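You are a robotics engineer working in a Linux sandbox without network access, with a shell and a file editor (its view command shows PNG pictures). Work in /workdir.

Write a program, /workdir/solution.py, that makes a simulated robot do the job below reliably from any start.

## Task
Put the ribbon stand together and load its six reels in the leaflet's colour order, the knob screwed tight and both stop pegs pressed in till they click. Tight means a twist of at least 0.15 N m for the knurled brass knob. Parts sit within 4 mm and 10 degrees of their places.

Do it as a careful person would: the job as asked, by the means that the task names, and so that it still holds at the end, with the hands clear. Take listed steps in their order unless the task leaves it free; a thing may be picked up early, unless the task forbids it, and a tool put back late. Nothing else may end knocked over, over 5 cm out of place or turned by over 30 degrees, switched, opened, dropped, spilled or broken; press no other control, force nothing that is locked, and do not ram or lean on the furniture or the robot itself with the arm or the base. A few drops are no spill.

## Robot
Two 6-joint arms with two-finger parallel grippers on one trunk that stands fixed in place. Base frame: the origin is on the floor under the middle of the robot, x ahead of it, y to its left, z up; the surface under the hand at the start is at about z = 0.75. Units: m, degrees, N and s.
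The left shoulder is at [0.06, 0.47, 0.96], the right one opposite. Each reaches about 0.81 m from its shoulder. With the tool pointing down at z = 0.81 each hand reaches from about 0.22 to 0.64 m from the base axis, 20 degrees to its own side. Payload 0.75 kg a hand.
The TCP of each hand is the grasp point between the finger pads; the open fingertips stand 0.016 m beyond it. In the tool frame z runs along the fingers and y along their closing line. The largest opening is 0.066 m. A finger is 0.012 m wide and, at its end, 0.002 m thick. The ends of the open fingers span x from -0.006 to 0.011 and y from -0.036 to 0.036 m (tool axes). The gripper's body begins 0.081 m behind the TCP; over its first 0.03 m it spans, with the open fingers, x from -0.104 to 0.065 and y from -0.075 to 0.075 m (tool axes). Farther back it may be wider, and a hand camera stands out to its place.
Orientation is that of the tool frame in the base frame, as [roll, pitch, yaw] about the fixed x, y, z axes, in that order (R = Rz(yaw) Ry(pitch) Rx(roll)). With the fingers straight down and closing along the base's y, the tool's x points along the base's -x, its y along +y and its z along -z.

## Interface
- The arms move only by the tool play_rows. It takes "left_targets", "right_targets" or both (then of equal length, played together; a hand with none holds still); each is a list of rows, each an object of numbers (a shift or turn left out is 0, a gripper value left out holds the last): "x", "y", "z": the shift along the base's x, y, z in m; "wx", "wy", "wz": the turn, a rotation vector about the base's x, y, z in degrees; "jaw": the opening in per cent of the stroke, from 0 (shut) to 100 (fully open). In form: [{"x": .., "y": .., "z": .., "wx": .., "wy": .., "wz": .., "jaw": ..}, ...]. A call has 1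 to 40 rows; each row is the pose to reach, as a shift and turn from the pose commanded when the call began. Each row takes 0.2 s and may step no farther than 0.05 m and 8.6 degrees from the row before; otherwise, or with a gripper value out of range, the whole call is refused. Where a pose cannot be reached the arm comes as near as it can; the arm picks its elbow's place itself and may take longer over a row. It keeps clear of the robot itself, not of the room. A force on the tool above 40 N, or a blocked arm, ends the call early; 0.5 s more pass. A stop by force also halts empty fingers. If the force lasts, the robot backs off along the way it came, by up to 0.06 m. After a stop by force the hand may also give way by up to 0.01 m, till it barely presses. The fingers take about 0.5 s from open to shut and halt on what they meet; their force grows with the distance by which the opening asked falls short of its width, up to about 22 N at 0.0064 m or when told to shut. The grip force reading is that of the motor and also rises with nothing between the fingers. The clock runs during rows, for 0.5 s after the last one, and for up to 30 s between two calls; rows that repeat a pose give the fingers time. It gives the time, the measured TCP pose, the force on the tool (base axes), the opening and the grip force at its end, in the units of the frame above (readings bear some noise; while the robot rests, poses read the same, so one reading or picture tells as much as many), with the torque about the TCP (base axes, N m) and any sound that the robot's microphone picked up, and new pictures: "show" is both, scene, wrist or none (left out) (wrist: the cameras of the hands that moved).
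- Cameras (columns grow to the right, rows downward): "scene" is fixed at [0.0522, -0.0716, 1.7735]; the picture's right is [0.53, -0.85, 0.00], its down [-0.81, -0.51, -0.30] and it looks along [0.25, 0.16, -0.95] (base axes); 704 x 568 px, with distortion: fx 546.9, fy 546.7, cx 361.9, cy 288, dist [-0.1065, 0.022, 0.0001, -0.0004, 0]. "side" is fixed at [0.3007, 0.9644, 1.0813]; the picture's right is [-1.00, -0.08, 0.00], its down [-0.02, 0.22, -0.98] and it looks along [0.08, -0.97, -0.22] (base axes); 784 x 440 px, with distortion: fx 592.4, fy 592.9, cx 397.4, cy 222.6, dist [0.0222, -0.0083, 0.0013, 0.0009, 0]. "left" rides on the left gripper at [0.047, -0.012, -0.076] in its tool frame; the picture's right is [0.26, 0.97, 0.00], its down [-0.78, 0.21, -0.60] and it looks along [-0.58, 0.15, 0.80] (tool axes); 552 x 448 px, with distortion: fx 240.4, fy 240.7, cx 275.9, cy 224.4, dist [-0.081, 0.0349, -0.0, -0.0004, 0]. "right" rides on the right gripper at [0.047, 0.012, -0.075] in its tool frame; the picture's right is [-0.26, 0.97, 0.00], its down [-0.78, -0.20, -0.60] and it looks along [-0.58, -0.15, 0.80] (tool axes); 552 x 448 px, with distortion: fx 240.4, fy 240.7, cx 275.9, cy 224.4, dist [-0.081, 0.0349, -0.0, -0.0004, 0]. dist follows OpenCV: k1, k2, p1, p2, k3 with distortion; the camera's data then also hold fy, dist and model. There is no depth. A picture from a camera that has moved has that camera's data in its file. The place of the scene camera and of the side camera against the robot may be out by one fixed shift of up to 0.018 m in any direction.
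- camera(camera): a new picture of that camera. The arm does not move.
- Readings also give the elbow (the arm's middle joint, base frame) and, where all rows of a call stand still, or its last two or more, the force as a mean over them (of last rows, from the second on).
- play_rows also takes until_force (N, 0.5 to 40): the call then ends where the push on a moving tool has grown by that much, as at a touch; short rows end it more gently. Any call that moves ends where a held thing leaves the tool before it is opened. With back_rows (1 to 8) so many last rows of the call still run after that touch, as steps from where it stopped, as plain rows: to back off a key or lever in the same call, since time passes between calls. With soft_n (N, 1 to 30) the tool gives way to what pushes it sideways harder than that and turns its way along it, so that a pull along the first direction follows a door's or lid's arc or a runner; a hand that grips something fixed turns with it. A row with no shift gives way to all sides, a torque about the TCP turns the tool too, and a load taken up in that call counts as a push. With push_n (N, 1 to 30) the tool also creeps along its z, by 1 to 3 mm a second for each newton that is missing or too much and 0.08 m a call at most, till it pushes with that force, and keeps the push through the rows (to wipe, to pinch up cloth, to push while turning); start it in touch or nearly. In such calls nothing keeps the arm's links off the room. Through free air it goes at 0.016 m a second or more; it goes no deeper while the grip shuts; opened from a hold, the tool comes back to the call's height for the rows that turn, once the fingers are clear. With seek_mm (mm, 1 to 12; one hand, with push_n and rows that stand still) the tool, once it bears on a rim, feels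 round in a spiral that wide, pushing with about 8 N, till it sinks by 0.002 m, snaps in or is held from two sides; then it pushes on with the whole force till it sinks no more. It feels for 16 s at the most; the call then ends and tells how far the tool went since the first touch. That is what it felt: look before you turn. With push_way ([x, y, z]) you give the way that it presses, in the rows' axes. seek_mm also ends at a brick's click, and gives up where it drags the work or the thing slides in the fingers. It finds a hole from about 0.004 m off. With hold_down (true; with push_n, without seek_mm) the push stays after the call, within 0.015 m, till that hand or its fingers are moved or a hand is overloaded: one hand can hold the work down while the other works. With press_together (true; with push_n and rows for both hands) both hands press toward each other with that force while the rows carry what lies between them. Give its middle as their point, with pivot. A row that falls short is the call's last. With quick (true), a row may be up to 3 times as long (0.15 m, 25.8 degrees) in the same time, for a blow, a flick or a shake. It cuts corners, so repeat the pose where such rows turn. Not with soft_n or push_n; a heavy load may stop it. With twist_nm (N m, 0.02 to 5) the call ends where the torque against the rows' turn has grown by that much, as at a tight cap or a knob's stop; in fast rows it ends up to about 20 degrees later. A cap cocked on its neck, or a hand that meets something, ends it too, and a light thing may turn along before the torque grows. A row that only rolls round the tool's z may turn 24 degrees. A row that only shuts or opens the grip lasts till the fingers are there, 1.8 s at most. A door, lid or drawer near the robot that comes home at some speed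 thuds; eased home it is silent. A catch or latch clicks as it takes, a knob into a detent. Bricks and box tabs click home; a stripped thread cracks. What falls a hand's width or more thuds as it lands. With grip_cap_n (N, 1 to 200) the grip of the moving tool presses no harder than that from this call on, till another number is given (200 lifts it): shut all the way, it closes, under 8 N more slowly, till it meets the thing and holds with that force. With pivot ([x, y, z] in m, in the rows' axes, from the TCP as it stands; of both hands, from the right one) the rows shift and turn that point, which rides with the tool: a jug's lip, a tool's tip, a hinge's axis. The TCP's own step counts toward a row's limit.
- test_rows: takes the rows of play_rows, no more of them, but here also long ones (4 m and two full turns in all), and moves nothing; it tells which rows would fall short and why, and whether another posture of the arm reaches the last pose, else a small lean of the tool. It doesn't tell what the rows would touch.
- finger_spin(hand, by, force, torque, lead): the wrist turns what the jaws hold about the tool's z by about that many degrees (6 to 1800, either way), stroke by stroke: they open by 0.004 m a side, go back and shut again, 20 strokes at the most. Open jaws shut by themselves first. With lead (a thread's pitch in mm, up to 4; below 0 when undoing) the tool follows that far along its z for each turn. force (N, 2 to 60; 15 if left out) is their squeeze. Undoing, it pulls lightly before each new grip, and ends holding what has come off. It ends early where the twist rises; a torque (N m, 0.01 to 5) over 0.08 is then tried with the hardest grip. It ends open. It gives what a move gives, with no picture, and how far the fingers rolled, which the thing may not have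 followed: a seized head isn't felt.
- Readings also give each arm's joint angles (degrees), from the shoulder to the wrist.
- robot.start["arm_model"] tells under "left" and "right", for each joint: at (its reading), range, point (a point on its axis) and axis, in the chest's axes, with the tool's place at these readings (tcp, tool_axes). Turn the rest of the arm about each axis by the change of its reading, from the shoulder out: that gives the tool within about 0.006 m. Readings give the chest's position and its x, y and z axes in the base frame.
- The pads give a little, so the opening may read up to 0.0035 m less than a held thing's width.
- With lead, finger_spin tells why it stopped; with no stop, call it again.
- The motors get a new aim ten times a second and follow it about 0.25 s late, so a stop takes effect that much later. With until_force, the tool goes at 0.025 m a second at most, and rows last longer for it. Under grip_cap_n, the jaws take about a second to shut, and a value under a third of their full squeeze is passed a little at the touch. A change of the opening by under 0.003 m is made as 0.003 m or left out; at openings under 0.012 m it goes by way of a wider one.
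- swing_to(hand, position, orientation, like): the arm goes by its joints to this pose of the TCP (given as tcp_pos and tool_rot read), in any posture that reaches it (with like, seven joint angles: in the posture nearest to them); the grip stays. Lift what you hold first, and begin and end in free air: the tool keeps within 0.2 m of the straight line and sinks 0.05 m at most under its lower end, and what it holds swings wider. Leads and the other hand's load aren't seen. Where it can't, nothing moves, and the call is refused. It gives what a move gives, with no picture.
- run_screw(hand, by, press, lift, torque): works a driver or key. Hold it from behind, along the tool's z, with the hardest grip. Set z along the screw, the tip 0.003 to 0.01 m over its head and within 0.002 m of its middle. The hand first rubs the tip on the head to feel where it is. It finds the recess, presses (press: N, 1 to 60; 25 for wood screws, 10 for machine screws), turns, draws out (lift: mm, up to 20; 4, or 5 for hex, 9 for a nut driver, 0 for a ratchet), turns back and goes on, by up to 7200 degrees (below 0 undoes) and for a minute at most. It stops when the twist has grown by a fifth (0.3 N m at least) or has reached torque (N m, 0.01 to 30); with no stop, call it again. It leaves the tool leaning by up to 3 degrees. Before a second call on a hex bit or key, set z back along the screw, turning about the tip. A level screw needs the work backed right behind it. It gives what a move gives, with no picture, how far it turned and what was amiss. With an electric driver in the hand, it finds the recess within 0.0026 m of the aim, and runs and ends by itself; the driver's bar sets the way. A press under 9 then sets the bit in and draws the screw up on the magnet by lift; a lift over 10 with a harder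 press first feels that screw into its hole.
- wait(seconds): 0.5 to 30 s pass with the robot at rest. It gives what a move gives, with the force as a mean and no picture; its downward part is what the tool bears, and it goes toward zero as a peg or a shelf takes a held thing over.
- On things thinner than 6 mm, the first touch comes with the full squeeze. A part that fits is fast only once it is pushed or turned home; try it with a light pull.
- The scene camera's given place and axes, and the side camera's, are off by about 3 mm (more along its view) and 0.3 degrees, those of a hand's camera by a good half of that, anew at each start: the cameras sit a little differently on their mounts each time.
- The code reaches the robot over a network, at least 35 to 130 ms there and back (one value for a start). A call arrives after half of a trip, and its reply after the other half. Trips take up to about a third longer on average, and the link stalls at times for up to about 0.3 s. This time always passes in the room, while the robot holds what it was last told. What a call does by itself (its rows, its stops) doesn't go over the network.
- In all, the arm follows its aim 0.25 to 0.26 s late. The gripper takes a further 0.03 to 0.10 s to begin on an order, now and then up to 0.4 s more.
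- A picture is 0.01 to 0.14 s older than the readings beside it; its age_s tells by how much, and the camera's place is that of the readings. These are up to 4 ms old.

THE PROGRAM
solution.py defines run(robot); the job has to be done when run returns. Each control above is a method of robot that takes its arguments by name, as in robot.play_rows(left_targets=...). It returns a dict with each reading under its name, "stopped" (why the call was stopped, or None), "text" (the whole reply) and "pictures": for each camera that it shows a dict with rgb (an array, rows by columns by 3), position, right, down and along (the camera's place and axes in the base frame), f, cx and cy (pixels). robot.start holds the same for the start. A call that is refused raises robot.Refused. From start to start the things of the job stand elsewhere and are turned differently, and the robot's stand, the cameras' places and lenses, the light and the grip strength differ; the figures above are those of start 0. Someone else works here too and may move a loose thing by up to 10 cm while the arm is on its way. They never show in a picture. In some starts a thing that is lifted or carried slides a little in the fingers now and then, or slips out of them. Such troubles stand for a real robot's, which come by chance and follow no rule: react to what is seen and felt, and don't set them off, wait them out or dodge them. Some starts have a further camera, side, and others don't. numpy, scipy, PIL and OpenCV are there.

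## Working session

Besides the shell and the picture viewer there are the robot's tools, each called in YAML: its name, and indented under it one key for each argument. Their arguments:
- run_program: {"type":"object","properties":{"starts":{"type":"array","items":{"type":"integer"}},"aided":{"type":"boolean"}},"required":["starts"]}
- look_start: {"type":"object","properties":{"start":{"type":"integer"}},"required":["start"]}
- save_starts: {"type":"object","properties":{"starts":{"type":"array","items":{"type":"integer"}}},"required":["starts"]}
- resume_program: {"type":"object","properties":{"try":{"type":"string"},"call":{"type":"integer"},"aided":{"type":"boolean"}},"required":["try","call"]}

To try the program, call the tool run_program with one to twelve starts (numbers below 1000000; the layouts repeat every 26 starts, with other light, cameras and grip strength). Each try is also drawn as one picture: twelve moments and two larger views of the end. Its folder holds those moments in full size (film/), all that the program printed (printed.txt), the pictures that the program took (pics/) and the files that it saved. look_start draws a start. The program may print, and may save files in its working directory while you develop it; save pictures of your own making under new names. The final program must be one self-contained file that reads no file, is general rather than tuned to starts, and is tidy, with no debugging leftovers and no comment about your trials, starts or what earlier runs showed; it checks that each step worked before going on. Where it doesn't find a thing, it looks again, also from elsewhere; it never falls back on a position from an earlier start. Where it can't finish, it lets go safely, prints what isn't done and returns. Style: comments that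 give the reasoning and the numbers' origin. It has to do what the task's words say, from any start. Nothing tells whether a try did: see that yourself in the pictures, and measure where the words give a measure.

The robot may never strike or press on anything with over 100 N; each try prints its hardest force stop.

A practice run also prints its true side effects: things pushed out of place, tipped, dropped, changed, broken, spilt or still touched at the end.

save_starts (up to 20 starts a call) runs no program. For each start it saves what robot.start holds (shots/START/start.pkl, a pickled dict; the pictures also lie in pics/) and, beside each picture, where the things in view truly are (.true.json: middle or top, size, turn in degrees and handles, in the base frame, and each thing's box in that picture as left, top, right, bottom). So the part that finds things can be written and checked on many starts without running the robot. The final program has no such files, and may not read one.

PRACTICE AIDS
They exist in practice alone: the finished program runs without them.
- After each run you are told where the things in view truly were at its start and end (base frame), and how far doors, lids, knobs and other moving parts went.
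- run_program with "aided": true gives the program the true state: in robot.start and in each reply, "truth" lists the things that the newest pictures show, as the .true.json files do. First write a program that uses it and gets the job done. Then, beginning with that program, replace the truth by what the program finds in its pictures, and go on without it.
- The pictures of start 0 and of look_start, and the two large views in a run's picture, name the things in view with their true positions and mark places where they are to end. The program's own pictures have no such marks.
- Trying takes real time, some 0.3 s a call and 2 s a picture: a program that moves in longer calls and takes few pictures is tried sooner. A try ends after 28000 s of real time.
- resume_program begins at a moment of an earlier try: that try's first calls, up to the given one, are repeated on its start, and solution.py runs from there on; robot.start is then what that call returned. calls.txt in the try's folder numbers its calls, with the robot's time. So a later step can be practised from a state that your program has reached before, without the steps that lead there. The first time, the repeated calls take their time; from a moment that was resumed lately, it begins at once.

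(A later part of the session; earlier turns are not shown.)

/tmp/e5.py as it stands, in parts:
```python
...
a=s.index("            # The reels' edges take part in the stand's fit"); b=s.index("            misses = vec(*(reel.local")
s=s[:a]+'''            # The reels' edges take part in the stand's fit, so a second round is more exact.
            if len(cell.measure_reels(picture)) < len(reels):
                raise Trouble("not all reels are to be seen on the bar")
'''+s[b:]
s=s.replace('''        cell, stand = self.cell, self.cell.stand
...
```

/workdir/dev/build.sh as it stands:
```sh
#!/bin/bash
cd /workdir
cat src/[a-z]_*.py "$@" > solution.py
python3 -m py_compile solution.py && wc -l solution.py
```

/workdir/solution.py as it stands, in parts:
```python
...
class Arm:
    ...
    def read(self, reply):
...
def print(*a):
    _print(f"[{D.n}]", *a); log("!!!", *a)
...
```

```bash
cd /workdir; cat src/a_geom.py; sed -n 1,236p src/b_fit.py
```

```text
import copy
import math
from collections import Counter, namedtuple
from contextlib import suppress
from functools import cached_property, partial
from itertools import product, takewhile

import cv2
import numpy as np
from scipy import ndimage
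from scipy.optimize import least_squares, linear_sum_assignment
from scipy.sparse import csr_matrix
from scipy.sparse.csgraph import dijkstra
from scipy.spatial.transform import Rotation

# ---------------------------------------------------------------------------
# Geometry helpers. A pose is a 4 x 4 matrix; lengths in m, angles in degrees.
# ---------------------------------------------------------------------------
UP = np.array([0.0, 0.0, 1.0])


def vec(*values):
    return np.array(values, float)


def norm(v):
    return math.sqrt(float(np.dot(v, v)))


def unit(v):
    return np.asarray(v, float) / max(norm(v), 1e-12)


def wrap(angle):
    return (angle + 180.0) % 360.0 - 180.0


def heading(angle):
    return vec(math.cos(math.radians(angle)), math.sin(math.radians(angle)), 0.0)


def bearing(v):
    return np.degrees(np.arctan2(v[..., 1], v[..., 0]))


def angle_between(a, b):
    return math.degrees(math.acos(max(-1.0, min(1.0, unit(a) @ unit(b)))))


def rot(rotvec):
    return cv2.Rodrigues(np.radians(np.asarray(rotvec, float)))[0]


def rotvec(R):
    return Rotation.from_matrix(R).as_rotvec(degrees=True)


def about(axis, angle):
    """The rotation about axis 0, 1 or 2. Like pose, inv, forward and inverse, it takes one or many."""
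    c, s = np.cos(np.radians(angle)), np.sin(np.radians(angle))
    i, j = (axis + 1) % 3, (axis + 2) % 3
    R = np.zeros(np.shape(angle) + (3, 3))
    R[..., axis, axis], R[..., i, i], R[..., j, j], R[..., j, i], R[..., i, j] = 1.0, c, c, s, -s
    return R


rot_x, rot_y, rot_z = (partial(about, axis) for axis in range(3))


def turn_onto(a, b):
    """The smallest rotation that takes direction a to direction b."""
    return rot(unit(np.cross(a, b)) * angle_between(a, b))


def pose(R=None, p=(0, 0, 0)):
    R = np.eye(3) if R is None else R
    T = np.zeros(np.broadcast_shapes(R.shape[:-2], np.shape(p)[:-1]) + (4, 4))
    T[..., :3, :3], T[..., :3, 3], T[..., 3, 3] = R, p, 1.0
    return T


def inv(T):
    return np.linalg.inv(T)


def apply(T, points):
    return np.asarray(points, float) @ T[:3, :3].T + T[:3, 3]


def shifted(T, shift):
    return pose(T[..., :3, :3], T[..., :3, 3] + shift)


def turned(T, R, pivot=(0, 0, 0)):
    """T turned by R (base axes) about its own point `pivot`."""
    R = R @ T[:3, :3]
    return pose(R, apply(T, pivot) - R @ np.asarray(pivot, float))


def between(A, B, share):
    """The pose that lies `share` of the way from A to B."""
    return pose(rot(share * rotvec(B[:3, :3] @ A[:3, :3].T)) @ A[:3, :3], A[:3, 3] + share * (B[:3, 3] - A[:3, 3]))


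def gap(A, B):
    """Distance and angle between two poses."""
    return norm(A[:3, 3] - B[:3, 3]), norm(rotvec(A[:3, :3] @ B[:3, :3].T))


def frame(z, x):
    """Rotation whose z axis is z and whose x axis lies as near to x as it can."""
    z = unit(z)
    x = unit(np.asarray(x, float) - z * (z @ x))
    return np.column_stack([x, np.cross(z, x), z])


# ---------------------------------------------------------------------------
# Arm kinematics. Link lengths and ranges are those of robot.start["arm_model"];
# its third joint is locked and left out.
# ---------------------------------------------------------------------------
SIDE = {"left": 1.0, "right": -1.0}
UPPER_ARM = vec(0.0595, 0.0, 0.3)
FOREARM = 0.3
WRIST_TO_TCP = 0.2
JOINT_LOW = vec(-175, -104, 2, -175, -105, -175)
JOINT_HIGH = vec(175, 70, 178, 175, 126, 175)


def shoulder(hand):
    return vec(0.06, 0.47 * SIDE[hand], 0.96)


def forward(hand, q):
    """Tool pose, elbow and wrist for six joint angles."""
    s = SIDE[hand]
    R = rot_z(-s * q[..., 0])
    elbow = shoulder(hand) + R @ rot_y(q[..., 1]) @ UPPER_ARM
    R = R @ rot_y(q[..., 1] + q[..., 2])
    wrist = elbow + FOREARM * R[..., 2]
    R = R @ rot_z(-s * q[..., 3]) @ rot_y(q[..., 4]) @ rot_z(-s * q[..., 5])
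    return pose(R, wrist + WRIST_TO_TCP * R[..., 2]), elbow, wrist


def inverse(hand, T):
    """The elbow-up posture with the wrist bent forward that reaches T, ranges unchecked.

    Out of reach it gives a straight elbow, which lies outside the range that is used.
    """
    def arccos(x):
        return np.degrees(np.arccos(np.clip(x, -1.0, 1.0)))

    s = SIDE[hand]
    w = T[..., :3, 3] - WRIST_TO_TCP * T[..., :3, 2] - shoulder(hand)
    upper, reach = norm(UPPER_ARM), np.linalg.norm(w, axis=-1)
    crank = arccos(UPPER_ARM[2] / upper)
    elbow = crank + arccos((reach ** 2 - upper ** 2 - FOREARM ** 2) / (2 * upper * FOREARM))
    lift = arccos(w[..., 2] / reach) - crank - arccos((reach ** 2 + upper ** 2 - FOREARM ** 2) / (2 * upper * reach))
    M = np.swapaxes(rot_z(bearing(w)) @ rot_y(lift + elbow), -1, -2) @ T[..., :3, :3]
    spin = bearing(M[..., 2, :] * (-1, 1, 1))
    return np.stack([-s * bearing(w), lift, elbow, -s * bearing(M[..., 2]), arccos(M[..., 2, 2]), -s * spin], -1)
# ---------------------------------------------------------------------------
# Pictures, and fitting the edges of a known shape to them.
# ---------------------------------------------------------------------------
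class Picture:
    """One camera picture with its lens and the place that the robot gives for it."""

    def __init__(self, data):
        self.rgb = np.asarray(data["rgb"], np.float32)
        self.soft = cv2.GaussianBlur(self.rgb, (0, 0), 0.7)
        self.height, self.width = self.rgb.shape[:2]
        self.f = float(data["f"])
        self.K = np.array([[self.f, 0, data["cx"]], [0, data.get("fy", self.f), data["cy"]], [0, 0, 1]])
        self.dist = np.array(data.get("dist", np.zeros(5)), float)
        self.place = pose(frame(data["along"], data["right"]), data["position"])
        self.hidden = np.zeros((self.height, self.width), bool)

    def showing(self, rgb):
        """The same view with other pixels, and nothing masked."""
        other = copy.copy(self)
        other.__dict__.pop("slopes", None)
        other.rgb, other.soft, other.hidden = rgb, cv2.GaussianBlur(rgb, (0, 0), 0.7), np.zeros_like(self.hidden)
        return other

    @cached_property
    def slopes(self):
        """The colours' slopes along columns and rows, as a share of the brightness."""
        image = cv2.GaussianBlur(self.rgb, (0, 0), 1.8)
        scale = ~self.hidden[..., None] / (image.mean(2, keepdims=True) + 20.0)
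        return [(np.gradient(image, axis=k) * scale).astype(np.float32) for k in (1, 0)]

    def project(self, points):
        """Pixels of points given in the camera's axes."""
        points = np.asarray(points, float)
        xy = np.clip(points[..., :2] / np.maximum(points[..., 2:], 1e-4), -2.5, 2.5)
        x, y = xy[..., 0], xy[..., 1]
        k1, k2, p1, p2, k3 = self.dist
        r2 = x * x + y * y
        gain = 1 + r2 * (k1 + r2 * (k2 + r2 * k3))
        u = x * gain + 2 * p1 * x * y + p2 * (r2 + 2 * x * x)
        v = y * gain + 2 * p2 * x * y + p1 * (r2 + 2 * y * y)
        return np.stack([self.K[0, 0] * u + self.K[0, 2], self.K[1, 1] * v + self.K[1, 2]], -1)

    def rays(self, pixels):
        """Directions (z = 1) in the camera's axes for pixels."""
        xy = cv2.undistortPoints(np.asarray(pixels, float).reshape(-1, 1, 2), self.K, self.dist)[:, 0]
        return np.column_stack([xy, np.ones(len(xy))])

    def sample(self, image, pixels):
        pixels = np.asarray(pixels, np.float32)
        return cv2.remap(image, pixels[..., 0], pixels[..., 1], cv2.INTER_LINEAR, borderMode=cv2.BORDER_REPLICATE)

    def shows(self, pixels):
        """Which pixels lie inside the picture and off the fingers."""
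        u, v = np.rint(pixels[..., 0]).astype(int), np.rint(pixels[..., 1]).astype(int)
        inside = (u > 2) & (v > 2) & (u < self.width - 3) & (v < self.height - 3)
        return inside & ~self.hidden[np.clip(v, 0, self.height - 1), np.clip(u, 0, self.width - 1)]


# Which way the colour (R, G, B) changes on leaving one stuff for another.
# Red against blue tells wood from the grey table without heeding shadows.
ANY_STEP = vec(0, 0, 0)
LIGHTER = vec(0.45, 0.45, 0.45)
COOLER = vec(-1.0, 0.2, 0.8)


def colour_step(inside, outside):
    if inside == outside:
        return ANY_STEP
    if (inside, outside) == ("beech", "walnut"):
        return -LIGHTER
    if inside == "steel":
        return -COOLER if outside in ("walnut", "beech") else ANY_STEP
    if inside == "brass":
        return vec(-0.3, -0.5, 1.0) if outside == "table" else ANY_STEP
    if inside in ("walnut", "beech") and outside in ("table", "steel"):
        return COOLER
    return ANY_STEP


# A box from `low` to `high`, or (with `axis`) a round rod between them.
Solid = namedtuple("Solid", "low high stuff axis radius sides rounded", defaults=(None, 0.0, False, 0.0))


class Shape:
    """A part as boxes and round rods along its own axes, with flat marks on their faces."""

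    def __init__(self, spacing=0.002):
        self.spacing = spacing
        self.solids = []
        self.fixed = []

    def _add(self, points, along, face_a, face_b, out, solid, step):
        columns = [np.broadcast_to(c, points.shape) for c in (points, along, face_a, face_b, out, step)]
        self.fixed.append(np.column_stack(columns + [np.full(len(points), solid)]))

    def _between(self, a, b):
        count = max(2, int(norm(b - a) / self.spacing))
        return a + np.outer((np.arange(count) + 0.5) / count, b - a)

    def _around(self, axis, radius):
        count = max(20, int(2 * math.pi * radius / self.spacing))
        turn = np.arange(count) * 2 * math.pi / count
        radial = np.zeros((count, 3))
        radial[:, (axis + 1) % 3], radial[:, (axis + 2) % 3] = np.cos(turn), np.sin(turn)
        return radial, np.cross(np.eye(3)[axis], radial)

    def box(self, low, high, stuff, edges=True):
        ends = np.array([low, high], float)
        self.solids.append(Solid(*ends, stuff))
        for i, j, k in ((0, 1, 2), (1, 2, 0), (2, 0, 1)) if edges else ():
            for a, b in product((0, 1), repeat=2):
                line = ends.copy()
                line[:, j], line[:, k] = ends[a, j], ends[b, k]
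                face_a, face_b = np.eye(3)[j] * (2 * a - 1), np.eye(3)[k] * (2 * b - 1)
                self._add(self._between(*line), np.eye(3)[i], face_a, face_b, face_a + face_b,
                          len(self.solids) - 1, ANY_STEP)
        return self

    def rod(self, axis, start, length, radius, stuff, rims=(0, 1), sides=True, rounded=0.0):
        """Rounded rims lie that much further in, and show as an edge only in outline."""
        start = np.array(start, float)
        direction = np.eye(3)[axis]
        self.solids.append(Solid(start, start + length * direction, stuff, axis, radius, sides, rounded))
        radial, along = self._around(axis, radius)
        for end in rims:
            cap = direction * (2 * end - 1)
            points = start + end * length * direction + radius * radial - rounded * (cap + radial)
            self._add(points, along, cap, radial, cap + radial, len(self.solids) - 1, ANY_STEP)
        return self

    def ring(self, centre, axis, facing, radius, step):
        """A circle drawn on a face; `step` is the change of colour going outward."""
        radial, along = self._around(axis, radius)
        face = facing * np.eye(3)[axis]
        self._add(np.array(centre, float) + radius * radial, along, face, face, radial, -1, step)

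    def line(self, a, b, face, out, step):
        """A straight edge drawn on a face; `step` is the change of colour going toward `out`."""
        self._add(self._between(a, b), unit(b - a), face, face, unit(out), -1, step)

    def patch(self, centre, half_a, half_b, face, step):
        """A rectangle drawn on a face."""
        centre, half_a, half_b = (np.array(v, float) for v in (centre, half_a, half_b))
        for out, along in ((half_a, half_b), (-half_a, half_b), (half_b, half_a), (-half_b, half_a)):
            self.line(centre + out - along, centre + out + along, face, out, step)

    def distance(self, points):
        """How far points lie outside the shape."""
        least = np.inf
        for s in self.solids:
            beyond = list(np.moveaxis(np.abs(points - (s.low + s.high) / 2) - (s.high - s.low) / 2, -1, 0))
            if s.axis is not None:
                beyond = [beyond.pop(s.axis), np.hypot(*beyond) - s.radius]
            outside = np.sqrt(sum(np.maximum(b, 0) ** 2 for b in beyond))
            least = np.minimum(least, outside + np.minimum(np.max(beyond, axis=0), 0))
        return least

    @cached_property
    def size(self):
        """No point of the shape lies further than this from its origin."""
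        return max(norm(np.maximum(np.abs(s.low), np.abs(s.high))) + s.radius for s in self.solids)

    def apparent(self, X):
        """Half the angle that the shape fills at most, seen at pose X."""
        return 180.0 if self.size > norm(X[:3, 3]) else math.degrees(math.asin(self.size / norm(X[:3, 3])))

    @cached_property
    def balls(self):
        """Balls (x, y, z, radius) that roughly fill the shape."""
        balls = []
        for s in self.solids:
            half = np.maximum((s.high - s.low) / 2, s.radius * (np.arange(3) != s.axis))
            radius = max(half.min(), 0.004)
            room = np.maximum(half - radius, 0)
            for offset in product(*(np.linspace(-r, r, int(np.ceil(r / radius / 1.5)) + 1) for r in room)):
                balls.append((*((s.low + s.high) / 2 + offset), radius))
        return np.array(balls)

    def spans(self, eye, rays):
        """Where each ray (eye + t * ray) enters and leaves each solid; row 0 stands for no solid."""
        rays = np.where(np.abs(rays) < 1e-9, 1e-9, rays)
        enter, leave = [np.full(len(rays), np.inf)], [np.full(len(rays), -np.inf)]
        for s in self.solids:
            t = np.stack([(s.low - eye) / rays, (s.high - eye) / rays])
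            if s.axis is None:
                near, far = t.min(0).max(1), t.max(0).min(1)
            else:
                across = [k for k in range(3) if k != s.axis]
                o, d = (eye - s.low)[across], rays[:, across]
                a, b = (d * d).sum(1), d @ o
                root = b * b - a * (o @ o - s.radius ** 2)
                half = np.where(root > 0, np.sqrt(np.abs(root)), -1.0)
                near = np.maximum((-b - half) / a, t.min(0)[:, s.axis])
                far = np.minimum((-b + half) / a, t.max(0)[:, s.axis])
            hit = (far > near) & (far > 0)
            enter.append(np.where(hit, near, np.inf))
            leave.append(np.where(hit, far, -np.inf))
        return np.array(enter), np.array(leave)

    def hides(self, eye, points):
        """Which points lie behind the shape; a graze of under 1 mm is an edge of its own."""
        rays = points - eye
        length = np.linalg.norm(rays, axis=1)
        enter, leave = self.spans(eye, rays / length[:, None])
        return (np.minimum(leave, length) - enter > 0.001).any(0)

    def edges(self, eye):
        """The edge points that face `eye`: place, direction, outward side, colour step and solid.

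        The solid is -1 for all points but those of the outline.
        """
        rows = list(self.fixed)
        for index, s in enumerate(self.solids):
            if not s.sides:
                continue
            direction = np.eye(3)[s.axis]
            toward = (eye - s.low) * (1 - direction)
            cos = s.radius / norm(toward)
            for sign in (-1, 1) if cos < 1 else ():
                out = cos * unit(toward) + sign * math.sqrt(1 - cos * cos) * np.cross(direction, unit(toward))
                points = self._between(s.low, s.high) + s.radius * out
                columns = (points, direction, toward, -toward, out, ANY_STEP)
                rows.append(np.column_stack([np.broadcast_to(c, points.shape) for c in columns]
                                            + [np.full(len(points), index)]))
        rows = np.vstack(rows)
        points, along, face_a, face_b, out, step = np.split(rows[:, :18], 6, axis=1)
        solid = rows[:, 18].astype(int)
        view = (eye - points) / np.linalg.norm(eye - points, axis=1)[:, None]
        front_a, front_b = (face_a * view).sum(1), (face_b * view).sum(1)
        outline = (front_a > 0) != (front_b > 0)
        rounded = np.array([s.rounded for s in self.solids] + [0.0])[solid]
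        keep = np.where(solid < 0, front_a > 0.15, outline | ((front_a > 0) & (rounded == 0)))
        keep &= np.abs((along * view).sum(1)) < 0.97
        keep[keep] = ~self.hides(eye, (points + rounded[:, None] * out)[keep])
        return points[keep], along[keep], out[keep], step[keep], np.where(outline, solid, -1)[keep]
```

```bash
cd /workdir; sed -n 1,11p src/e_arm.py; echo ...; sed -n 58,125p src/e_arm.py; echo ...; sed -n 145,414p src/e_arm.py
```

```text
# ---------------------------------------------------------------------------
# Keeping clear: the arm as balls among the things' shapes.
# ---------------------------------------------------------------------------
class Trouble(Exception):
    """A step did not work; the caller may look again and retry."""


class Refusal(Trouble):
    """The robot would not take a call; nothing has moved."""


...
# ---------------------------------------------------------------------------
# One arm. Its joints read true but for a fixed offset each, which the pictures reveal;
# all poses here are true ones.
# ---------------------------------------------------------------------------
STROKE = 0.066
GRIP = vec(0.004, 0.0, 0.012)     # the middle of the pads' ends, in tool axes
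FOREARM_BALLS = np.array([(0.15, 0.047), (0.3, 0.04), (0.5, 0.025), (0.7, 0.03), (1.0, 0.045)])  # share, radius
STIFFNESS = vec(160, 223, 365, 60, 130, 60)     # N m a radian: the force readings against each joint's lag
OVER_ALL = TABLE + 0.165        # the loaded stand is 15 cm high
PARKED = vec(-20, -15, 100, 0, 85, 0)     # swung out to its own side, out of the scene camera's view of the parts


class Arm:
    def __init__(self, cell, hand, start):
        self.cell, self.hand = cell, hand
        self.offset = np.zeros(6)
        self.table = None       # the table's colour in this hand's camera
        self.way_out = None     # the pose in free air that the hand can go straight back to from its work
        self.read(start)
        # `aim` is the posture last commanded; `bias` is how far the dead bands' edges lie off their usual place.
        self.bias = np.zeros((2, 6))
        self.aim = self.q + self.band(self.q).mean(0)
        self.given_mount = inv(forward(hand, self.q)[0]) @ Picture(start["pictures"][hand]).place
        self.mount = self.given_mount

    def read(self, reply):
        self.width = reply[self.hand + "_grip_width"]
        self.torque = np.array(reply[self.hand + "_wrist_torque"], float)
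        self.q = np.delete(np.array(reply[self.hand + "_joint angles"], float), 2)
        turn = Rotation.from_euler("xyz", reply[self.hand + "_tool_rot"], degrees=True).as_matrix()
        # The angles read to 0.1 degree (1 mm at the hand), the pose to 0.1 mm: take the angles from it.
        q = inverse(self.hand, pose(turn, reply[self.hand + "_tcp_pos"]))
        if np.abs(q - self.q).max() < 3.0:
            self.q = q

    def tool(self, q=None):
        return forward(self.hand, (self.q if q is None else q) + self.offset)[0]

    @property
    def pose(self):
        return self.tool()

    def margins(self, T):
        """The readings at which the tool is at T, and how far each lies inside its range.

        Under 15 degrees of wrist bend the robot might flip the wrist; a nearly straight elbow
        (at 11 degrees) can't be steered outward.
        """
        q = wrap(inverse(self.hand, T) - self.offset)
        low = np.maximum(JOINT_LOW, (-180, -180, 18 - self.offset[2], -180, 11, -180))
        return q, np.minimum(q - low, JOINT_HIGH - q)

    def posture(self, T, margin=2.0):
        q, margins = self.margins(T)
        return q if margins.min() > margin else None

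    def balls(self, q, width, load=np.zeros((0, 4))):
        """Centres and radii: the fingers first, then the gripper, its load and the forearm."""
        T, elbow, wrist = forward(self.hand, q + self.offset)
        hand = np.vstack([gripper_balls(self.hand, width), load])
        forearm = wrist[..., None, :] + FOREARM_BALLS[:, :1] * (elbow - wrist)[..., None, :]
        return np.concatenate([moved_balls(T, hand), forearm], -2), np.concatenate([hand[:, 3], FOREARM_BALLS[:, 1]])

    def off_platform(self, q, width):
        """The room to the platform as the robot reckons it: without the offsets, and 6 mm short of it."""
        centres, radii = self.balls(q - self.offset, width)
        return (PLATFORM.shape.distance(centres) - radii).min(-1) - 0.006

...
    def band(self, q):
        """Command minus reading (degrees) at which each joint starts to turn down and up.

        The joints are springs with dry friction. At the shoulder, sag and friction grow
        with how far out the elbow and the wrist are; the figures are from small test moves.
        """
        _, elbow, wrist = forward(self.hand, q)
        out_elbow, out_wrist = (norm((p - shoulder(self.hand))[:2]) for p in (elbow, wrist))
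        return self.bias + np.array([(-0.14, -0.4 - 4.7 * out_wrist, -0.78, -0.18, -0.28, -0.2),
                                     (0.14, 0.15 - 2.4 * out_elbow, 0.18, 0.22, 0.20, 0.22)])

    def aims(self, postures):
        """The commands that lead the joints through these postures, each dead band taken up."""
        q, slack, commands = self.q.copy(), self.aim - self.q, []
        for goal in postures:
            low, high = self.band(goal)
            moves = np.abs(goal - q) > 0.1
            slack = np.clip(np.where(moves, np.where(goal > q, high, low), slack), low, high)
            q = np.where(moves, goal, q)
            commands.append(q + slack)
        return commands

    def play(self, commands, jaw=None, **options):
        """One call of rows through the commanded postures."""
        start = forward(self.hand, self.aim)[0]
        rows = []
        for command in commands:
            T = forward(self.hand, command)[0]
            values = np.concatenate([T[:3, 3] - start[:3, 3], rotvec(T[:3, :3] @ start[:3, :3].T)])
            rows.append(dict(zip(("x", "y", "z", "wx", "wy", "wz"), map(float, values))))
            if jaw is not None:
                rows[-1]["jaw"] = float(np.clip(100 * jaw / STROKE, 0, 100))
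        reply = self.cell.call("play_rows", **{self.hand + "_targets": rows}, **options)
        self.aim = commands[-1]
        if reply["stopped"]:
            self.relax()
        return reply

    def swing(self, command):
        """Command a posture outright. Rows leave each joint some 0.2 degrees off its aim, this 0.05."""
        T = forward(self.hand, command)[0]
        angles = Rotation.from_matrix(T[:3, :3]).as_euler("xyz", degrees=True)
        try:
            reply = self.cell.call("swing_to", hand=self.hand, position=T[:3, 3].tolist(),
                                   orientation=angles.tolist(), like=np.insert(command, 2, 0.0).tolist())
        except Refusal:
            return self.play([command] * 2)
        self.aim = command
        if reply["stopped"]:
            self.aim = self.q + self.band(self.q).mean(0)
            raise Trouble(f"the {self.hand} arm was stopped: {reply['stopped']}")
        return reply

    def relax(self):
        """Command the present posture, so that the arm bears on nothing."""
        self.swing(self.q + self.band(self.q).mean(0))

    def follow(self, postures, jaw=None, rest=1, **options):
        """Go through the postures, a row each, and stand for `rest` more rows."""
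        commands = []
        for command in self.aims(postures):
            last = commands[-1] if commands else self.aim
            distance, angle = gap(forward(self.hand, last)[0], forward(self.hand, command)[0])
            parts = int(max(distance / 0.045, angle / 8.0)) + 1
            commands += [last + (command - last) * (k + 1) / parts for k in range(parts)]
        commands += [commands[-1]] * rest
        # A row's turn is counted from the call's start, so no call may turn the tool half a turn.
        for first in range(0, len(commands), 21):
            reply = self.play(commands[first:first + 21], jaw, **options)
            if reply["stopped"]:
                raise Trouble(f"the {self.hand} arm was stopped: {reply['stopped']}")
        return reply

    def line(self, A, B, step, margin=1.0):
        """Postures along the straight way from pose A to pose B, or None if it leaves the arm's range."""
        distance, angle = gap(A, B)
        count = int(max(distance / step, angle / 4.0)) + 1
        postures = [self.posture(between(A, B, (k + 1) / count), margin) for k in range(count)]
        if any(q is None for q in postures) or any(np.abs(a - b).max() > 60 for a, b in zip(postures, postures[1:])):
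            return None
        return postures

    def glide(self, T, step=0.008, **options):
        """Go straight to T, `step` m a row."""
        postures = self.line(self.tool(), T, step)
        if postures is None or np.abs(postures[0] - self.q).max() > 60:
            raise Trouble(f"the {self.hand} arm can't go straight to its goal")
        return self.follow(postures, **options)

    def jacobian(self, q, tip):
        """How far tool point `tip` goes (m) and the tool turns (degrees) for a degree of each joint."""
        now, probes = self.tool(q), [self.tool(q + 0.01 * d) for d in np.eye(6)]
        return np.array([np.concatenate([apply(P, tip) - apply(now, tip), rotvec(P[:3, :3] @ now[:3, :3].T)])
                         for P in probes]).T / 0.01

    def stroke(self, T, tip, way):
        """A joint step that takes tool point `tip` 4 mm along `way` and turns every joint by a sure amount.

        A joint that hardly turns may rest anywhere in its dead band, so the tool may tilt
        by a degree about the tip to give each joint something to do.
        """
        J = self.jacobian(self.posture(T, 0.0), tip)
        turns = np.random.default_rng(0).normal(0, 1, (400, 3))
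        turns /= np.linalg.norm(turns, axis=1)[:, None]
        steps = np.linalg.solve(J, np.column_stack([np.tile(0.004 * way, (400, 1)), turns]).T).T
        return steps[np.argmax((np.abs(steps[:, :5]) / (0.15, 0.25, 0.3, 0.45, 0.35)).min(1))]

    def settle(self, T, tip=GRIP, way=-UP, within=0.0005, along=0.0015, tries=5):
        """Bring tool point `tip` to its place at pose T, to `within` across `way` and `along` along it.

        The arm backs off 5 mm and comes in along `way`. Friction then holds every joint back
        by the same amount each time (to 0.25 mm at the hand), so each miss corrects the next run.
        """
        if self.posture(T, 1.0) is None:
            raise Trouble(f"the {self.hand} arm can't reach its goal")
        step = self.stroke(T, tip, way)
        if gap(self.tool(), T)[0] > 0.008 or gap(self.tool(), T)[1] > 4.0:
            self.glide(shifted(T, -0.005 * way), rest=0)
        for attempt in range(tries):
            q = self.posture(T, 0.0)
            low, high = self.band(q)
            self.swing(q - 1.3 * step + np.where(step > 0, low, high))
            self.swing(q + np.where(step > 0, high, low))
            self.bias[(step > 0).astype(int), np.arange(6)] += (0.9 if attempt == 0 else 0.6) * (q - self.q)
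            self.bias = np.clip(self.bias, -1.5, 1.5)
            miss = apply(T, tip) - apply(self.tool(), tip)
            if norm(np.cross(miss, way)) < within and abs(miss @ way) < along:
                return True
        return False

    def feel(self, T, tip, depth, way=-UP):
        """Settle at T and go on in the same stroke, 2 mm at a time; tells whether `tip` met something within `depth`."""
        self.settle(T, tip, way, within=0.0003)
        step, marks = self.stroke(T, tip, way) / 2, [apply(self.pose, tip) @ way]
        while marks[-1] < apply(T, tip) @ way + depth:
            self.swing(self.aim + step)
            marks.append(apply(self.pose, tip) @ way)
            # A joint may stick for one step in free air, but not for two; these press with about 3 N.
            if len(marks) > 2 and marks[-1] - marks[-3] < 0.0014:
                return True
        return False

    def press(self, tip, force, q=None):
        """Bear straight down on what tool point `tip` touches, in this posture or in `q`; gives how far the tip went.

        Sent straight down, the springy arm would push sideways with 0.7 of its force and slide off.
        So each joint is wound up by its own share of the force, and by half of its friction.
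        """
        q = self.q if q is None else q
        before, torques = apply(self.pose, tip), -force * np.degrees(self.jacobian(q, tip)[2])
        low, high = self.band(q)
        self.swing(q + np.degrees(torques / STIFFNESS) + (low + high) / 2 + np.tanh(torques) * (high - low) / 4)
        return apply(self.pose, tip) - before

    def set_jaw(self, width, rows=3, **options):
        return self.play([self.aim] * rows, jaw=width, **options)

    def roll(self, angle, step, **options):
        """Turn the last joint alone by `angle`, `step` degrees a row; a stop ends it."""
        count = math.ceil(abs(angle) / step)
        commands = [self.aim + vec(0, 0, 0, 0, 0, angle * (k + 1) / count) for k in range(count)]
        for first in range(0, count, int(170 / step)):
            reply = self.play(commands[first:first + int(170 / step)], **options)
            if reply["stopped"]:
                break
        return reply

    def withdraw(self):
        way_out, self.way_out = self.way_out, None
        for share in (1.0, 0.6, 0.3) if way_out is not None else ():
            if self.line(self.pose, between(self.pose, way_out, share), 0.008):
                return self.glide(between(self.pose, way_out, share))

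    def route(self, goal, obstacles, width, load):
        """Postures that lead to the goal posture with 15 mm of room, or as much as the two ends have."""
        def room(postures):
            centres, radii = self.balls(np.array(postures), width, load)
            least = np.minimum(obstacles.clearance(centres, radii), centres[..., 2] - radii - TABLE - 0.015).min(-1)
            return np.minimum(least, self.off_platform(np.array(postures), width))

        def clear(corners):
            postures = []
            for a, b in zip(corners, corners[1:]):
                count = int(max(np.abs(b - a)[:3].sum() / 2.0, np.abs(b - a)[3:].sum() / 6.0)) + 1
                postures += [a + (b - a) * (k + 1) / count for k in range(count)]
            ramp = 0.001 * np.arange(len(postures))
            return np.all(room(postures) > np.minimum(np.minimum(ends[0] + ramp, ends[1] + ramp[::-1]), 0.015))

        def raised(q, lift):
            # Drawing the shoulder back lifts the hand; the wrist makes up for it.
            return np.clip(q + (0, -lift, 0, 0, lift * math.cos(math.radians(q[3])), 0),
                           np.maximum(JOINT_LOW + 5, (-180, -180, 25, -180, 15, -180)), JOINT_HIGH - 5)

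        def ascent(q):
            """From q straight up till hand and load are over all things, or as far as there is room and reach."""
            centres, radii = self.balls(q, width, load)
            postures = [q]
            for lift in np.arange(0.025, OVER_ALL - (centres[:, 2] - radii).min() + 0.025, 0.025):
                higher = self.posture(shifted(self.tool(q), lift * UP))
                if higher is None or np.abs(higher - postures[-1]).max() > 30 or room([higher]) < min(room([q]), 0.015):
                    break
                postures.append(higher)
            return postures

        def options(start, end, chances):
            straight = self.line(self.tool(start), self.tool(end), 0.02) if len(load) else None
            if straight and np.abs(straight[0] - start).max() < 30:
                yield straight[:-1]
            for a, b in ((0, 0), (8, 0), (0, 8), (8, 8), (16, 0), (0, 16), (16, 8), (8, 16), (16, 16), (25, 25)):
                yield [raised(start, a)] * (a > 0) + [raised(end, b)] * (b > 0)
            generator = np.random.default_rng(0)
            for _ in range(chances):
                yield [raised(q + generator.normal(0, 1, 6) * (10, 0, 12, 12, 12, 15), generator.uniform(5, 35))
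                       for q in (start, end)]

        ends = room([self.q, goal]) - 0.002
        # Somebody may shift the stand meanwhile, so long ways lead over the top of it; but a part
        # that goes back to the table stays low, in case it slips.
        high = gap(self.tool(), self.tool(goal))[0] > 0.04 and not (len(load) and self.tool(goal)[2, 3] < TABLE + 0.1)
        for up, down, chances in [(ascent(self.q), ascent(goal)[::-1], 0)] * int(high) + [([self.q], [goal], 400)]:
            for vias in options(up[-1], down[0], chances):
                if clear(up + vias + down):
                    return up + vias + down
        raise Trouble(f"the {self.hand} arm finds no free way")

    def travel(self, goal, obstacles, load, jaw=None):
        """Go to a posture round the obstacles, easing in at the end."""
        corners = self.route(goal, obstacles, max(self.width, jaw or 0.0), load)
        postures = []
        for a, b in zip(corners, corners[1:]):
            length = max(np.abs(b - a) / (5.0, 5.0, 7.0, 7.0, 8.0, 12.0))
            count = int(max(length, gap(self.tool(a), self.tool(b))[1] / 7.0)) + 1
            shares = (np.arange(count) + 1) / count
            if b is goal:
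                shares = np.concatenate([shares[:-1], 1 - vec(0.4, 0.1, 0) / count])
            postures += [a + (b - a) * share for share in shares]
        self.bias *= 0.5
        self.follow(postures, jaw)
        if np.abs(self.q - goal).max() > 8.0:
            raise Trouble(f"the {self.hand} arm did not get where it was sent")

    def look(self):
        """A picture of the hand's camera, with its true place and the fingers masked."""
        picture = Picture(self.cell.call("camera", camera=self.hand)["pictures"][self.hand])
        picture.q, picture.opening = self.q, self.width
        return self.place(picture)

    def place(self, picture):
        picture.place, picture.table = self.tool(picture.q) @ self.mount, self.table
        picture.hidden = finger_mask(picture, self.mount, picture.opening)
        return picture

    def find_mount(self, pictures):
        """Where the camera truly sits, from the open fingers' outline; it may be 8 mm out along its view."""
        outline, spread = finger_outline(self.width), vec(0.05, 0.05, 0.05, 0.003, 0.003, 0.005)
        # The lightest of all views has the fingers on a light ground; cutting off the dark tones
        # wipes out the edges between their own faces.
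        lightest = np.max([picture.rgb for picture in pictures], axis=0)
        flat = pictures[0].showing(np.maximum(lightest, 0.5 * np.percentile(lightest, 75)))
        rough = max((fit_shape(flat, outline, inv(shifted(self.given_mount, (0, y, z))), spread, (10, 7, 4, 3),
                               prior=inv(self.given_mount))
                     for y in (-0.003, 0.0, 0.003) for z in (-0.005, 0.0, 0.005)), key=lambda fit: fit.share)
        fits = [fit_shape(picture.showing(picture.rgb), outline, rough.X, spread, (2, 2), prior=inv(self.given_mount))
                for picture in pictures]
        places = [inv(fit.X)[:3, 3] for fit in fits if fit.share > 0.7]
        if places:
            self.mount = pose(self.given_mount[:3, :3], np.median(places, axis=0))
        return bool(places)
```

```bash
cd /workdir; dev/build.sh; awk 'length>120{print FILENAME":"FNR": "length}' src/*.py | wc -l; awk 'length>120{print FILENAME":"FNR":"$0}' src/*.py; python3 - <<'EOF'
import ast,re,collections
s=open('/workdir/solution.py').read(); t=ast.parse(s)
words=collections.Counter(re.findall(r'[A-Za-z_][A-Za-z_0-9]*',re.sub(r'#.*|"""[\s\S]*?"""','',s)))
print('once:',[w for w,n in words.items() if n==1 and any(isinstance(x,(ast.FunctionDef,ast.ClassDef)) and x.name==w or isinstance(x,ast.Name) and x.id==w and isinstance(x.ctx,ast.Store) or isinstance(x,ast.Attribute) and x.attr==w and isinstance(x.ctx,ast.Store) or isinstance(x,ast.alias) and x.name==w or isinstance(x,ast.arg) and x.arg==w for x in ast.walk(t))])
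for f in ast.walk(t):
    if isinstance(f,ast.FunctionDef):
        st={x.id for x in ast.walk(f) if isinstance(x,ast.Name) and isinstance(x.ctx,ast.Store)}|{a.arg for a in f.args.args}
        ld={x.id for x in ast.walk(f) if isinstance(x,ast.Name) and isinstance(x.ctx,ast.Load)}
        u=st-ld-{'_','self'}
        if u: print(f.name,u)
EOF
sed -n 1,99p src/d_find.py; sed -n 190,240p src/d_find.py
```

```text
2683 solution.py
33
src/c_parts.py:156:        for direction, (rank, tilt), lean, point in product(directions, enumerate(tilts), leans, apply(self.pose, points)):
src/c_parts.py:229:    .taken((90, -90), (0, -20, 20, -34, 34), 0.0024, cost=2.5, across=0.0045, points=[-PEG_PIN / 2 * UP], opening=0.038)],
src/d_find.py:90:    tops = (score == ndimage.maximum_filter(score, 15)) & allowed & (score > max(0.1, 0.4 * score[allowed].max(initial=0)))
src/d_find.py:168:    like = np.exp(-0.5 * ((tone - own)[..., :2] ** 2).sum(-1) / (0.3 * np.hypot(own[..., 0], own[..., 1]) + 0.02) ** 2).mean(0)
src/d_find.py:183:        allowed = shown & region & ~covered(picture, [other for other in others if not (rough or other.rides(thing))], height)
src/e_arm.py:134:        cost = 2 * (np.maximum(1 - margins / 25, 0) ** 2).sum(-1) + 0.3 * ((q[..., 3::2] / (120, 180)) ** 2).sum(-1).max(-1)
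src/e_arm.py:276:        """Settle at T and go on in the same stroke, 2 mm at a time; tells whether `tip` met something within `depth`."""
src/f_cell.py:105:            return next(filter(None, (search(picture, part, self.known(part), some, region, level=level) for some in rests)), None)
src/f_cell.py:117:            # Reels may hide the stand's label, and a part on its side looks alike both ways; nobody turns them right round.
src/f_cell.py:269:        fit = fit_thing(picture, part, [turned(before, rot_z(turn)) for turn in turns], ON_TABLE, reach, self.known(part))
src/f_cell.py:276:            if norm(apply(part.pose, pivot) - apply(before, pivot)) < reach / 2 + 0.004 and gap(part.pose, before)[1] < 25.0:
src/f_cell.py:290:            other = fit_thing(picture, part, site @ pose(rot_z(vec(*rest.turns))) @ rest.pose, ON_TABLE, 0.02, self.known(part))
src/g_plan.py:33:    return end_way(PEG, frame(UP, (end, 0, 0)), [(end * (PEG_HOLE + 0.02), 0, seated + 0.03), (end * PEG_HOLE, 0, seated)])
src/g_plan.py:49:        return arm.strain(stands[..., None, None, :, :] @ way.poses @ inv(part), way.kind.opening, obstacles) + way.costs
src/g_plan.py:63:        run = [tools @ pose(None, (0, 0, -back)) for back in (0.0, STANDOFF / 2, STANDOFF)] + [shifted(tools, LIFT * UP)]
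src/g_plan.py:104:        costs = self.site_costs(thing, sites, [*self.cell.known(thing), *avoid, *(Thing("room", STAND, place=T) for T in run)])
src/g_plan.py:144:        """How to slide the stand to where the ways are easy: the first grasp, its run of poses, and the parts in its way.
src/g_plan.py:146:        It is the cheapest path over a grid of the stand's poses, with one layer for standing free and one for each grasp.
src/g_plan.py:166:            sliding = np.where(np.abs(q[froms] - q[tos]).max(1) < 90, lengths + 0.02 * (strains[froms] + strains[tos]), np.inf)
src/g_plan.py:168:            for edge in ((free, held, taking + RELAY_COST), (held, free, strains + 0.01), (held[froms], held[tos], sliding)):
src/g_plan.py:174:        costs = costs[:count] + self.site_costs(stand, sites, fixed) + 1.5 * (~hit * np.maximum(1 - gaps / 0.05, 0)).sum(0)
src/g_plan.py:205:            links.append((np.flatnonzero(tos >= 0), tos[tos >= 0], np.full((tos >= 0).sum(), norm(step * (0.06, 0.06, 1 / 6)))))
src/g_plan.py:206:        return sites[able], 1.5 * np.maximum(1 - room[able] / 0.015, 0), able[:here].sum(), map(np.concatenate, zip(*links))
src/h_hand.py:65:        """At long reach the shoulder can't lift the stand, so it slides. Aiming 12 mm high takes off most of its weight."""
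src/h_hand.py:197:            now, later = (min([grasp.cost for grasp in self.planner.grasps(part, avoid)] + [np.inf]) for avoid in ((), room))
src/i_job.py:46:                   for shift in ((0.0,) if reach > 0.01 else (0.0, -0.003, 0.003, -0.006, 0.006))), key=lambda fit: fit.amount)
src/i_job.py:179:        """Open, roll the wrist back to the start of its range, and shut again with the knob in the middle of the pads."""
src/i_job.py:198:        The hand goes round the knob's axis, which lies 4 mm off its own, and bears down a little, or the stand would walk.
src/i_job.py:350:                      key=lambda peg: -np.inf if peg.carrier else self.planner.fetch(peg, way)[0] if peg.known else np.inf)
src/i_job.py:376:            fit = fit_thing(picture.showing(picture.rgb), peg, [shifted(peg.pose, slide * UP) for slide in (0.0, 0.003, 0.006)],
src/i_job.py:386:        """Press ever harder till it clicks, and tell whether it did. Going deeper than `depth` or sideways is a slip."""
src/i_job.py:445:        awkward = self.planner.work_costs(cell.stand.pose[None], ways if bare else ways[:1])[0] > (4.0 if bare else 20.0)
src/i_job.py:448:            if part and (awkward or part.kind is not steps[0].way.kind or part.kind is REEL and part.name != steps[0].name):
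once: ['numpy']
slide_search {'pixels'}
# ---------------------------------------------------------------------------
# Finding parts: a blob of the right colour and size seen from above, then a fit of its edges.
# ---------------------------------------------------------------------------
GRID = 0.002
CELLS = np.stack(np.meshgrid(np.arange(0.16, 0.80, GRID), np.arange(-0.50, 0.70, GRID), [TABLE], indexing="ij"),
                 -1)[:, :, 0]      # all of the table that a hand can reach

# How far a fit may stray from its guess: turns (degrees) about x, y, z and shifts (m) along them.
ON_TABLE = vec(1, 1, 10, 0.01, 0.01, 0.002)     # base axes; the arm's own error is the only tilt
ROUGH = vec(6, 6, 10, 0.03, 0.03, 0.03)         # base axes, before the arm's offsets are known
IN_HAND = vec(2, 6, 2, 0.003, 0.001, 0.003)     # tool axes; the pads set all but the turn about y


def cell_of(points):
    index = np.rint((points[..., :2] - CELLS[0, 0, :2]) / GRID).astype(int)
    return tuple(np.moveaxis(np.clip(index, 0, np.array(CELLS.shape[:2]) - 1), -1, 0))


def top_view(picture, height):
    """The picture's colours on the level plane `height` above the table, and where it shows that plane."""
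    seen = apply(inv(picture.place), CELLS + height * UP)
    pixels = picture.project(seen)
    # Past 58 degrees off its axis the lens model folds back into the picture.
    shown = picture.shows(pixels) & (np.hypot(seen[..., 0], seen[..., 1]) < 1.6 * seen[..., 2])
    return picture.sample(picture.soft, pixels), shown


def table_colour(pictures):
    """The commonest colour between the two arms."""
    middle = (np.abs(CELLS[..., 0] - 0.45) < 0.15) & (np.abs(CELLS[..., 1]) < 0.3)
    views = [top_view(picture, 0.0) for picture in pictures]
    return np.median(np.vstack([colours[shown & middle] for colours, shown in views]), axis=0)


def tones(colours, table):
    r, g, b = np.moveaxis(np.log(colours / table + 0.02), -1, 0)
    return np.stack([r - g, b - g, (r + g + b) / 3], -1).astype(np.float32)


def likeness(tone, colour):
    """From 0 to 1. Cameras differ in saturation, so strong colours get more leeway; shadows halve the light."""
    best = 0.0
    for a, b, v in TONES[colour]:
        hue = ((tone[..., 0] - a) ** 2 + (tone[..., 1] - b) ** 2) / (0.07 + 0.27 * math.hypot(a, b)) ** 2
        best = np.maximum(best, np.exp(-0.5 * (hue + (tone[..., 2] - v) ** 2 / 0.45 ** 2)))
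    return best.astype(np.float32)


def greyness(tone):
    """From 0 to 1: how like the table the hue is, in light or shadow."""
    return np.exp(-0.5 * (tone[..., 0] ** 2 + tone[..., 1] ** 2) / 0.11 ** 2)


def bare_cells(picture):
    """The cells that are lit, and those of them that have the table's hue."""
    colours, shown = top_view(picture, 0.0)
    tone = tones(cv2.GaussianBlur(colours, (0, 0), 1.0), picture.table)
    lit = shown & (tone[..., 2] > -1.0)
    return lit, lit & (greyness(tone) > 0.3)


def table_top(picture):
    """The job's own table, as wide as its large bare patches reach. The next table bears other people's things."""
    # Nearer and farther, the platform and the wall are as grey as the table and run on past its end.
    middle = np.abs(CELLS[..., 0] - 0.4) < 0.14
    patches, _ = ndimage.label(ndimage.binary_opening(bare_cells(picture)[1] & middle, iterations=3))
    sizes = np.bincount(patches.ravel())
    across = CELLS[(patches > 0) & (sizes[patches] >= min(sizes[1:].max(), 0.03 / GRID ** 2)), 1]
    return (CELLS[..., 1] >= across.min()) & (CELLS[..., 1] <= across.max())


def rectangle(length, width, yaw, size):
    offsets = np.arange(-size, size + 1) * GRID
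    u, v = np.moveaxis(np.stack(np.meshgrid(offsets, offsets, indexing="ij"), -1) @ rot_z(yaw)[:2, :2], -1, 0)
    return (np.clip((length / 2 - np.abs(u)) / GRID + 0.5, 0, 1) * np.clip((width / 2 - np.abs(v)) / GRID + 0.5, 0, 1))


def blobs(like, ground, length, width, allowed, count):
    """The best places (x, y, yaw, score) for a rectangle that is `like` inside and has `ground` around it."""
    size = int((math.hypot(length, width) / 2 + 0.012) / GRID)
    yaws = np.arange(0, 180, min(30.0, math.degrees(0.016 / length))) if length > 1.2 * width else [0.0]
    score, best_yaw = np.zeros_like(like), np.zeros_like(like)
    for yaw in yaws:
        inside = rectangle(length, width, yaw, size)
        around = rectangle(length + 0.02, width + 0.02, yaw, size) - rectangle(length + 0.008, width + 0.008, yaw, size)
        response = cv2.filter2D(like, -1, inside / inside.sum() - around / around.sum())
        response *= 0.3 + 0.7 * cv2.filter2D(ground, -1, around / around.sum())
        best_yaw[response > score] = yaw
        score = np.maximum(score, response)
    tops = (score == ndimage.maximum_filter(score, 15)) & allowed & (score > max(0.1, 0.4 * score[allowed].max(initial=0)))
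    order = np.argsort(-score[tops])[:count]
    return np.column_stack([CELLS[tops][:, :2], best_yaw[tops], score[tops]])[order]


def covered(picture, things, height=0.0):
    """The cells (at that height) that the things hide in the picture."""
    points = (CELLS[::2, ::2] + height * UP).reshape(-1, 3)
    hidden = np.zeros(len(points), bool)
    for thing in things:
                best = fit
    return best


# The leaflet is an A3 sheet on a desk that slopes at 60 degrees; its origin is the middle of its lower
# edge, 6 mm above the table. Its view from above is drawn to 0.635 of full size, the label toward the reader.
LEAFLET_SLOPE, PANEL, PANEL_SCALE = 59.5, vec(0.0998, 0.045, 0.0), 0.635
PANEL_HEIGHT = 0.006 + PANEL[1] * math.sin(math.radians(LEAFLET_SLOPE))


def leaflet_shape():
    shape = Shape(0.005).box((-0.212, -0.005, -0.2), (0.212, 0.3, 0.0), "card", edges=False)
    shape.patch((0, 0.1485, 0), (0.21, 0, 0), (0, 0.1485, 0), UP, -LIGHTER)
    shape.patch(PANEL, (0.069, 0, 0), (0, 0.033, 0), UP, LIGHTER)
    return shape


LEAFLET = Kind(leaflet_shape())


def read_leaflet(picture):
    """The six colours as drawn from the stand's -x end to its +x end, and the sheet's pose; or None."""
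    colours, shown = top_view(picture, PANEL_HEIGHT)
    tone = tones(colours, picture.table)
    maps = np.dstack([cv2.GaussianBlur(likeness(tone, colour) * shown, (0, 0), 1.5) for colour in RIBBONS])
    places = PANEL_SCALE * np.concatenate([-vec(*REEL_PLACES[::-1]), REEL_PLACES])
    best = (0.0,)
    for yaw in np.arange(-135.0, -44.0, 2.0):
        shifts = np.outer(places / GRID, heading(yaw))
        stack = np.array([np.roll(maps, (-round(dx), -round(dy)), (0, 1)) for dx, dy, _ in shifts])
        score = np.sqrt(stack.max(0)).sum(-1) + np.sqrt(stack.max(-1)).sum(0)
        i, j = np.unravel_index(score.argmax(), score.shape)
        best = max(best, (score[i, j], yaw, i, j, stack[:, i, j]), key=lambda entry: entry[0])
    _, yaw, i, j, match = best
    slots, order = linear_sum_assignment(-match)
    if np.sort(match[slots, order])[1] < 0.15:
        return None
    # The short row gives the yaw to some 8 degrees; the sheet's edges give it better.
    turns = [rot_z(yaw + more) @ rot_x(LEAFLET_SLOPE) for more in range(-12, 13, 3)]
    fits = [fit_part(picture, LEAFLET.shape, pose(R, CELLS[i, j] + PANEL_HEIGHT * UP - R @ PANEL),
                     vec(0.3, 0.3, 2, 0.01, 0.01, 0.002), 0.015, tries=1) for R in turns]
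    return [RIBBONS[k] for k in order], max(fits, key=lambda fit: fit.amount).pose
```

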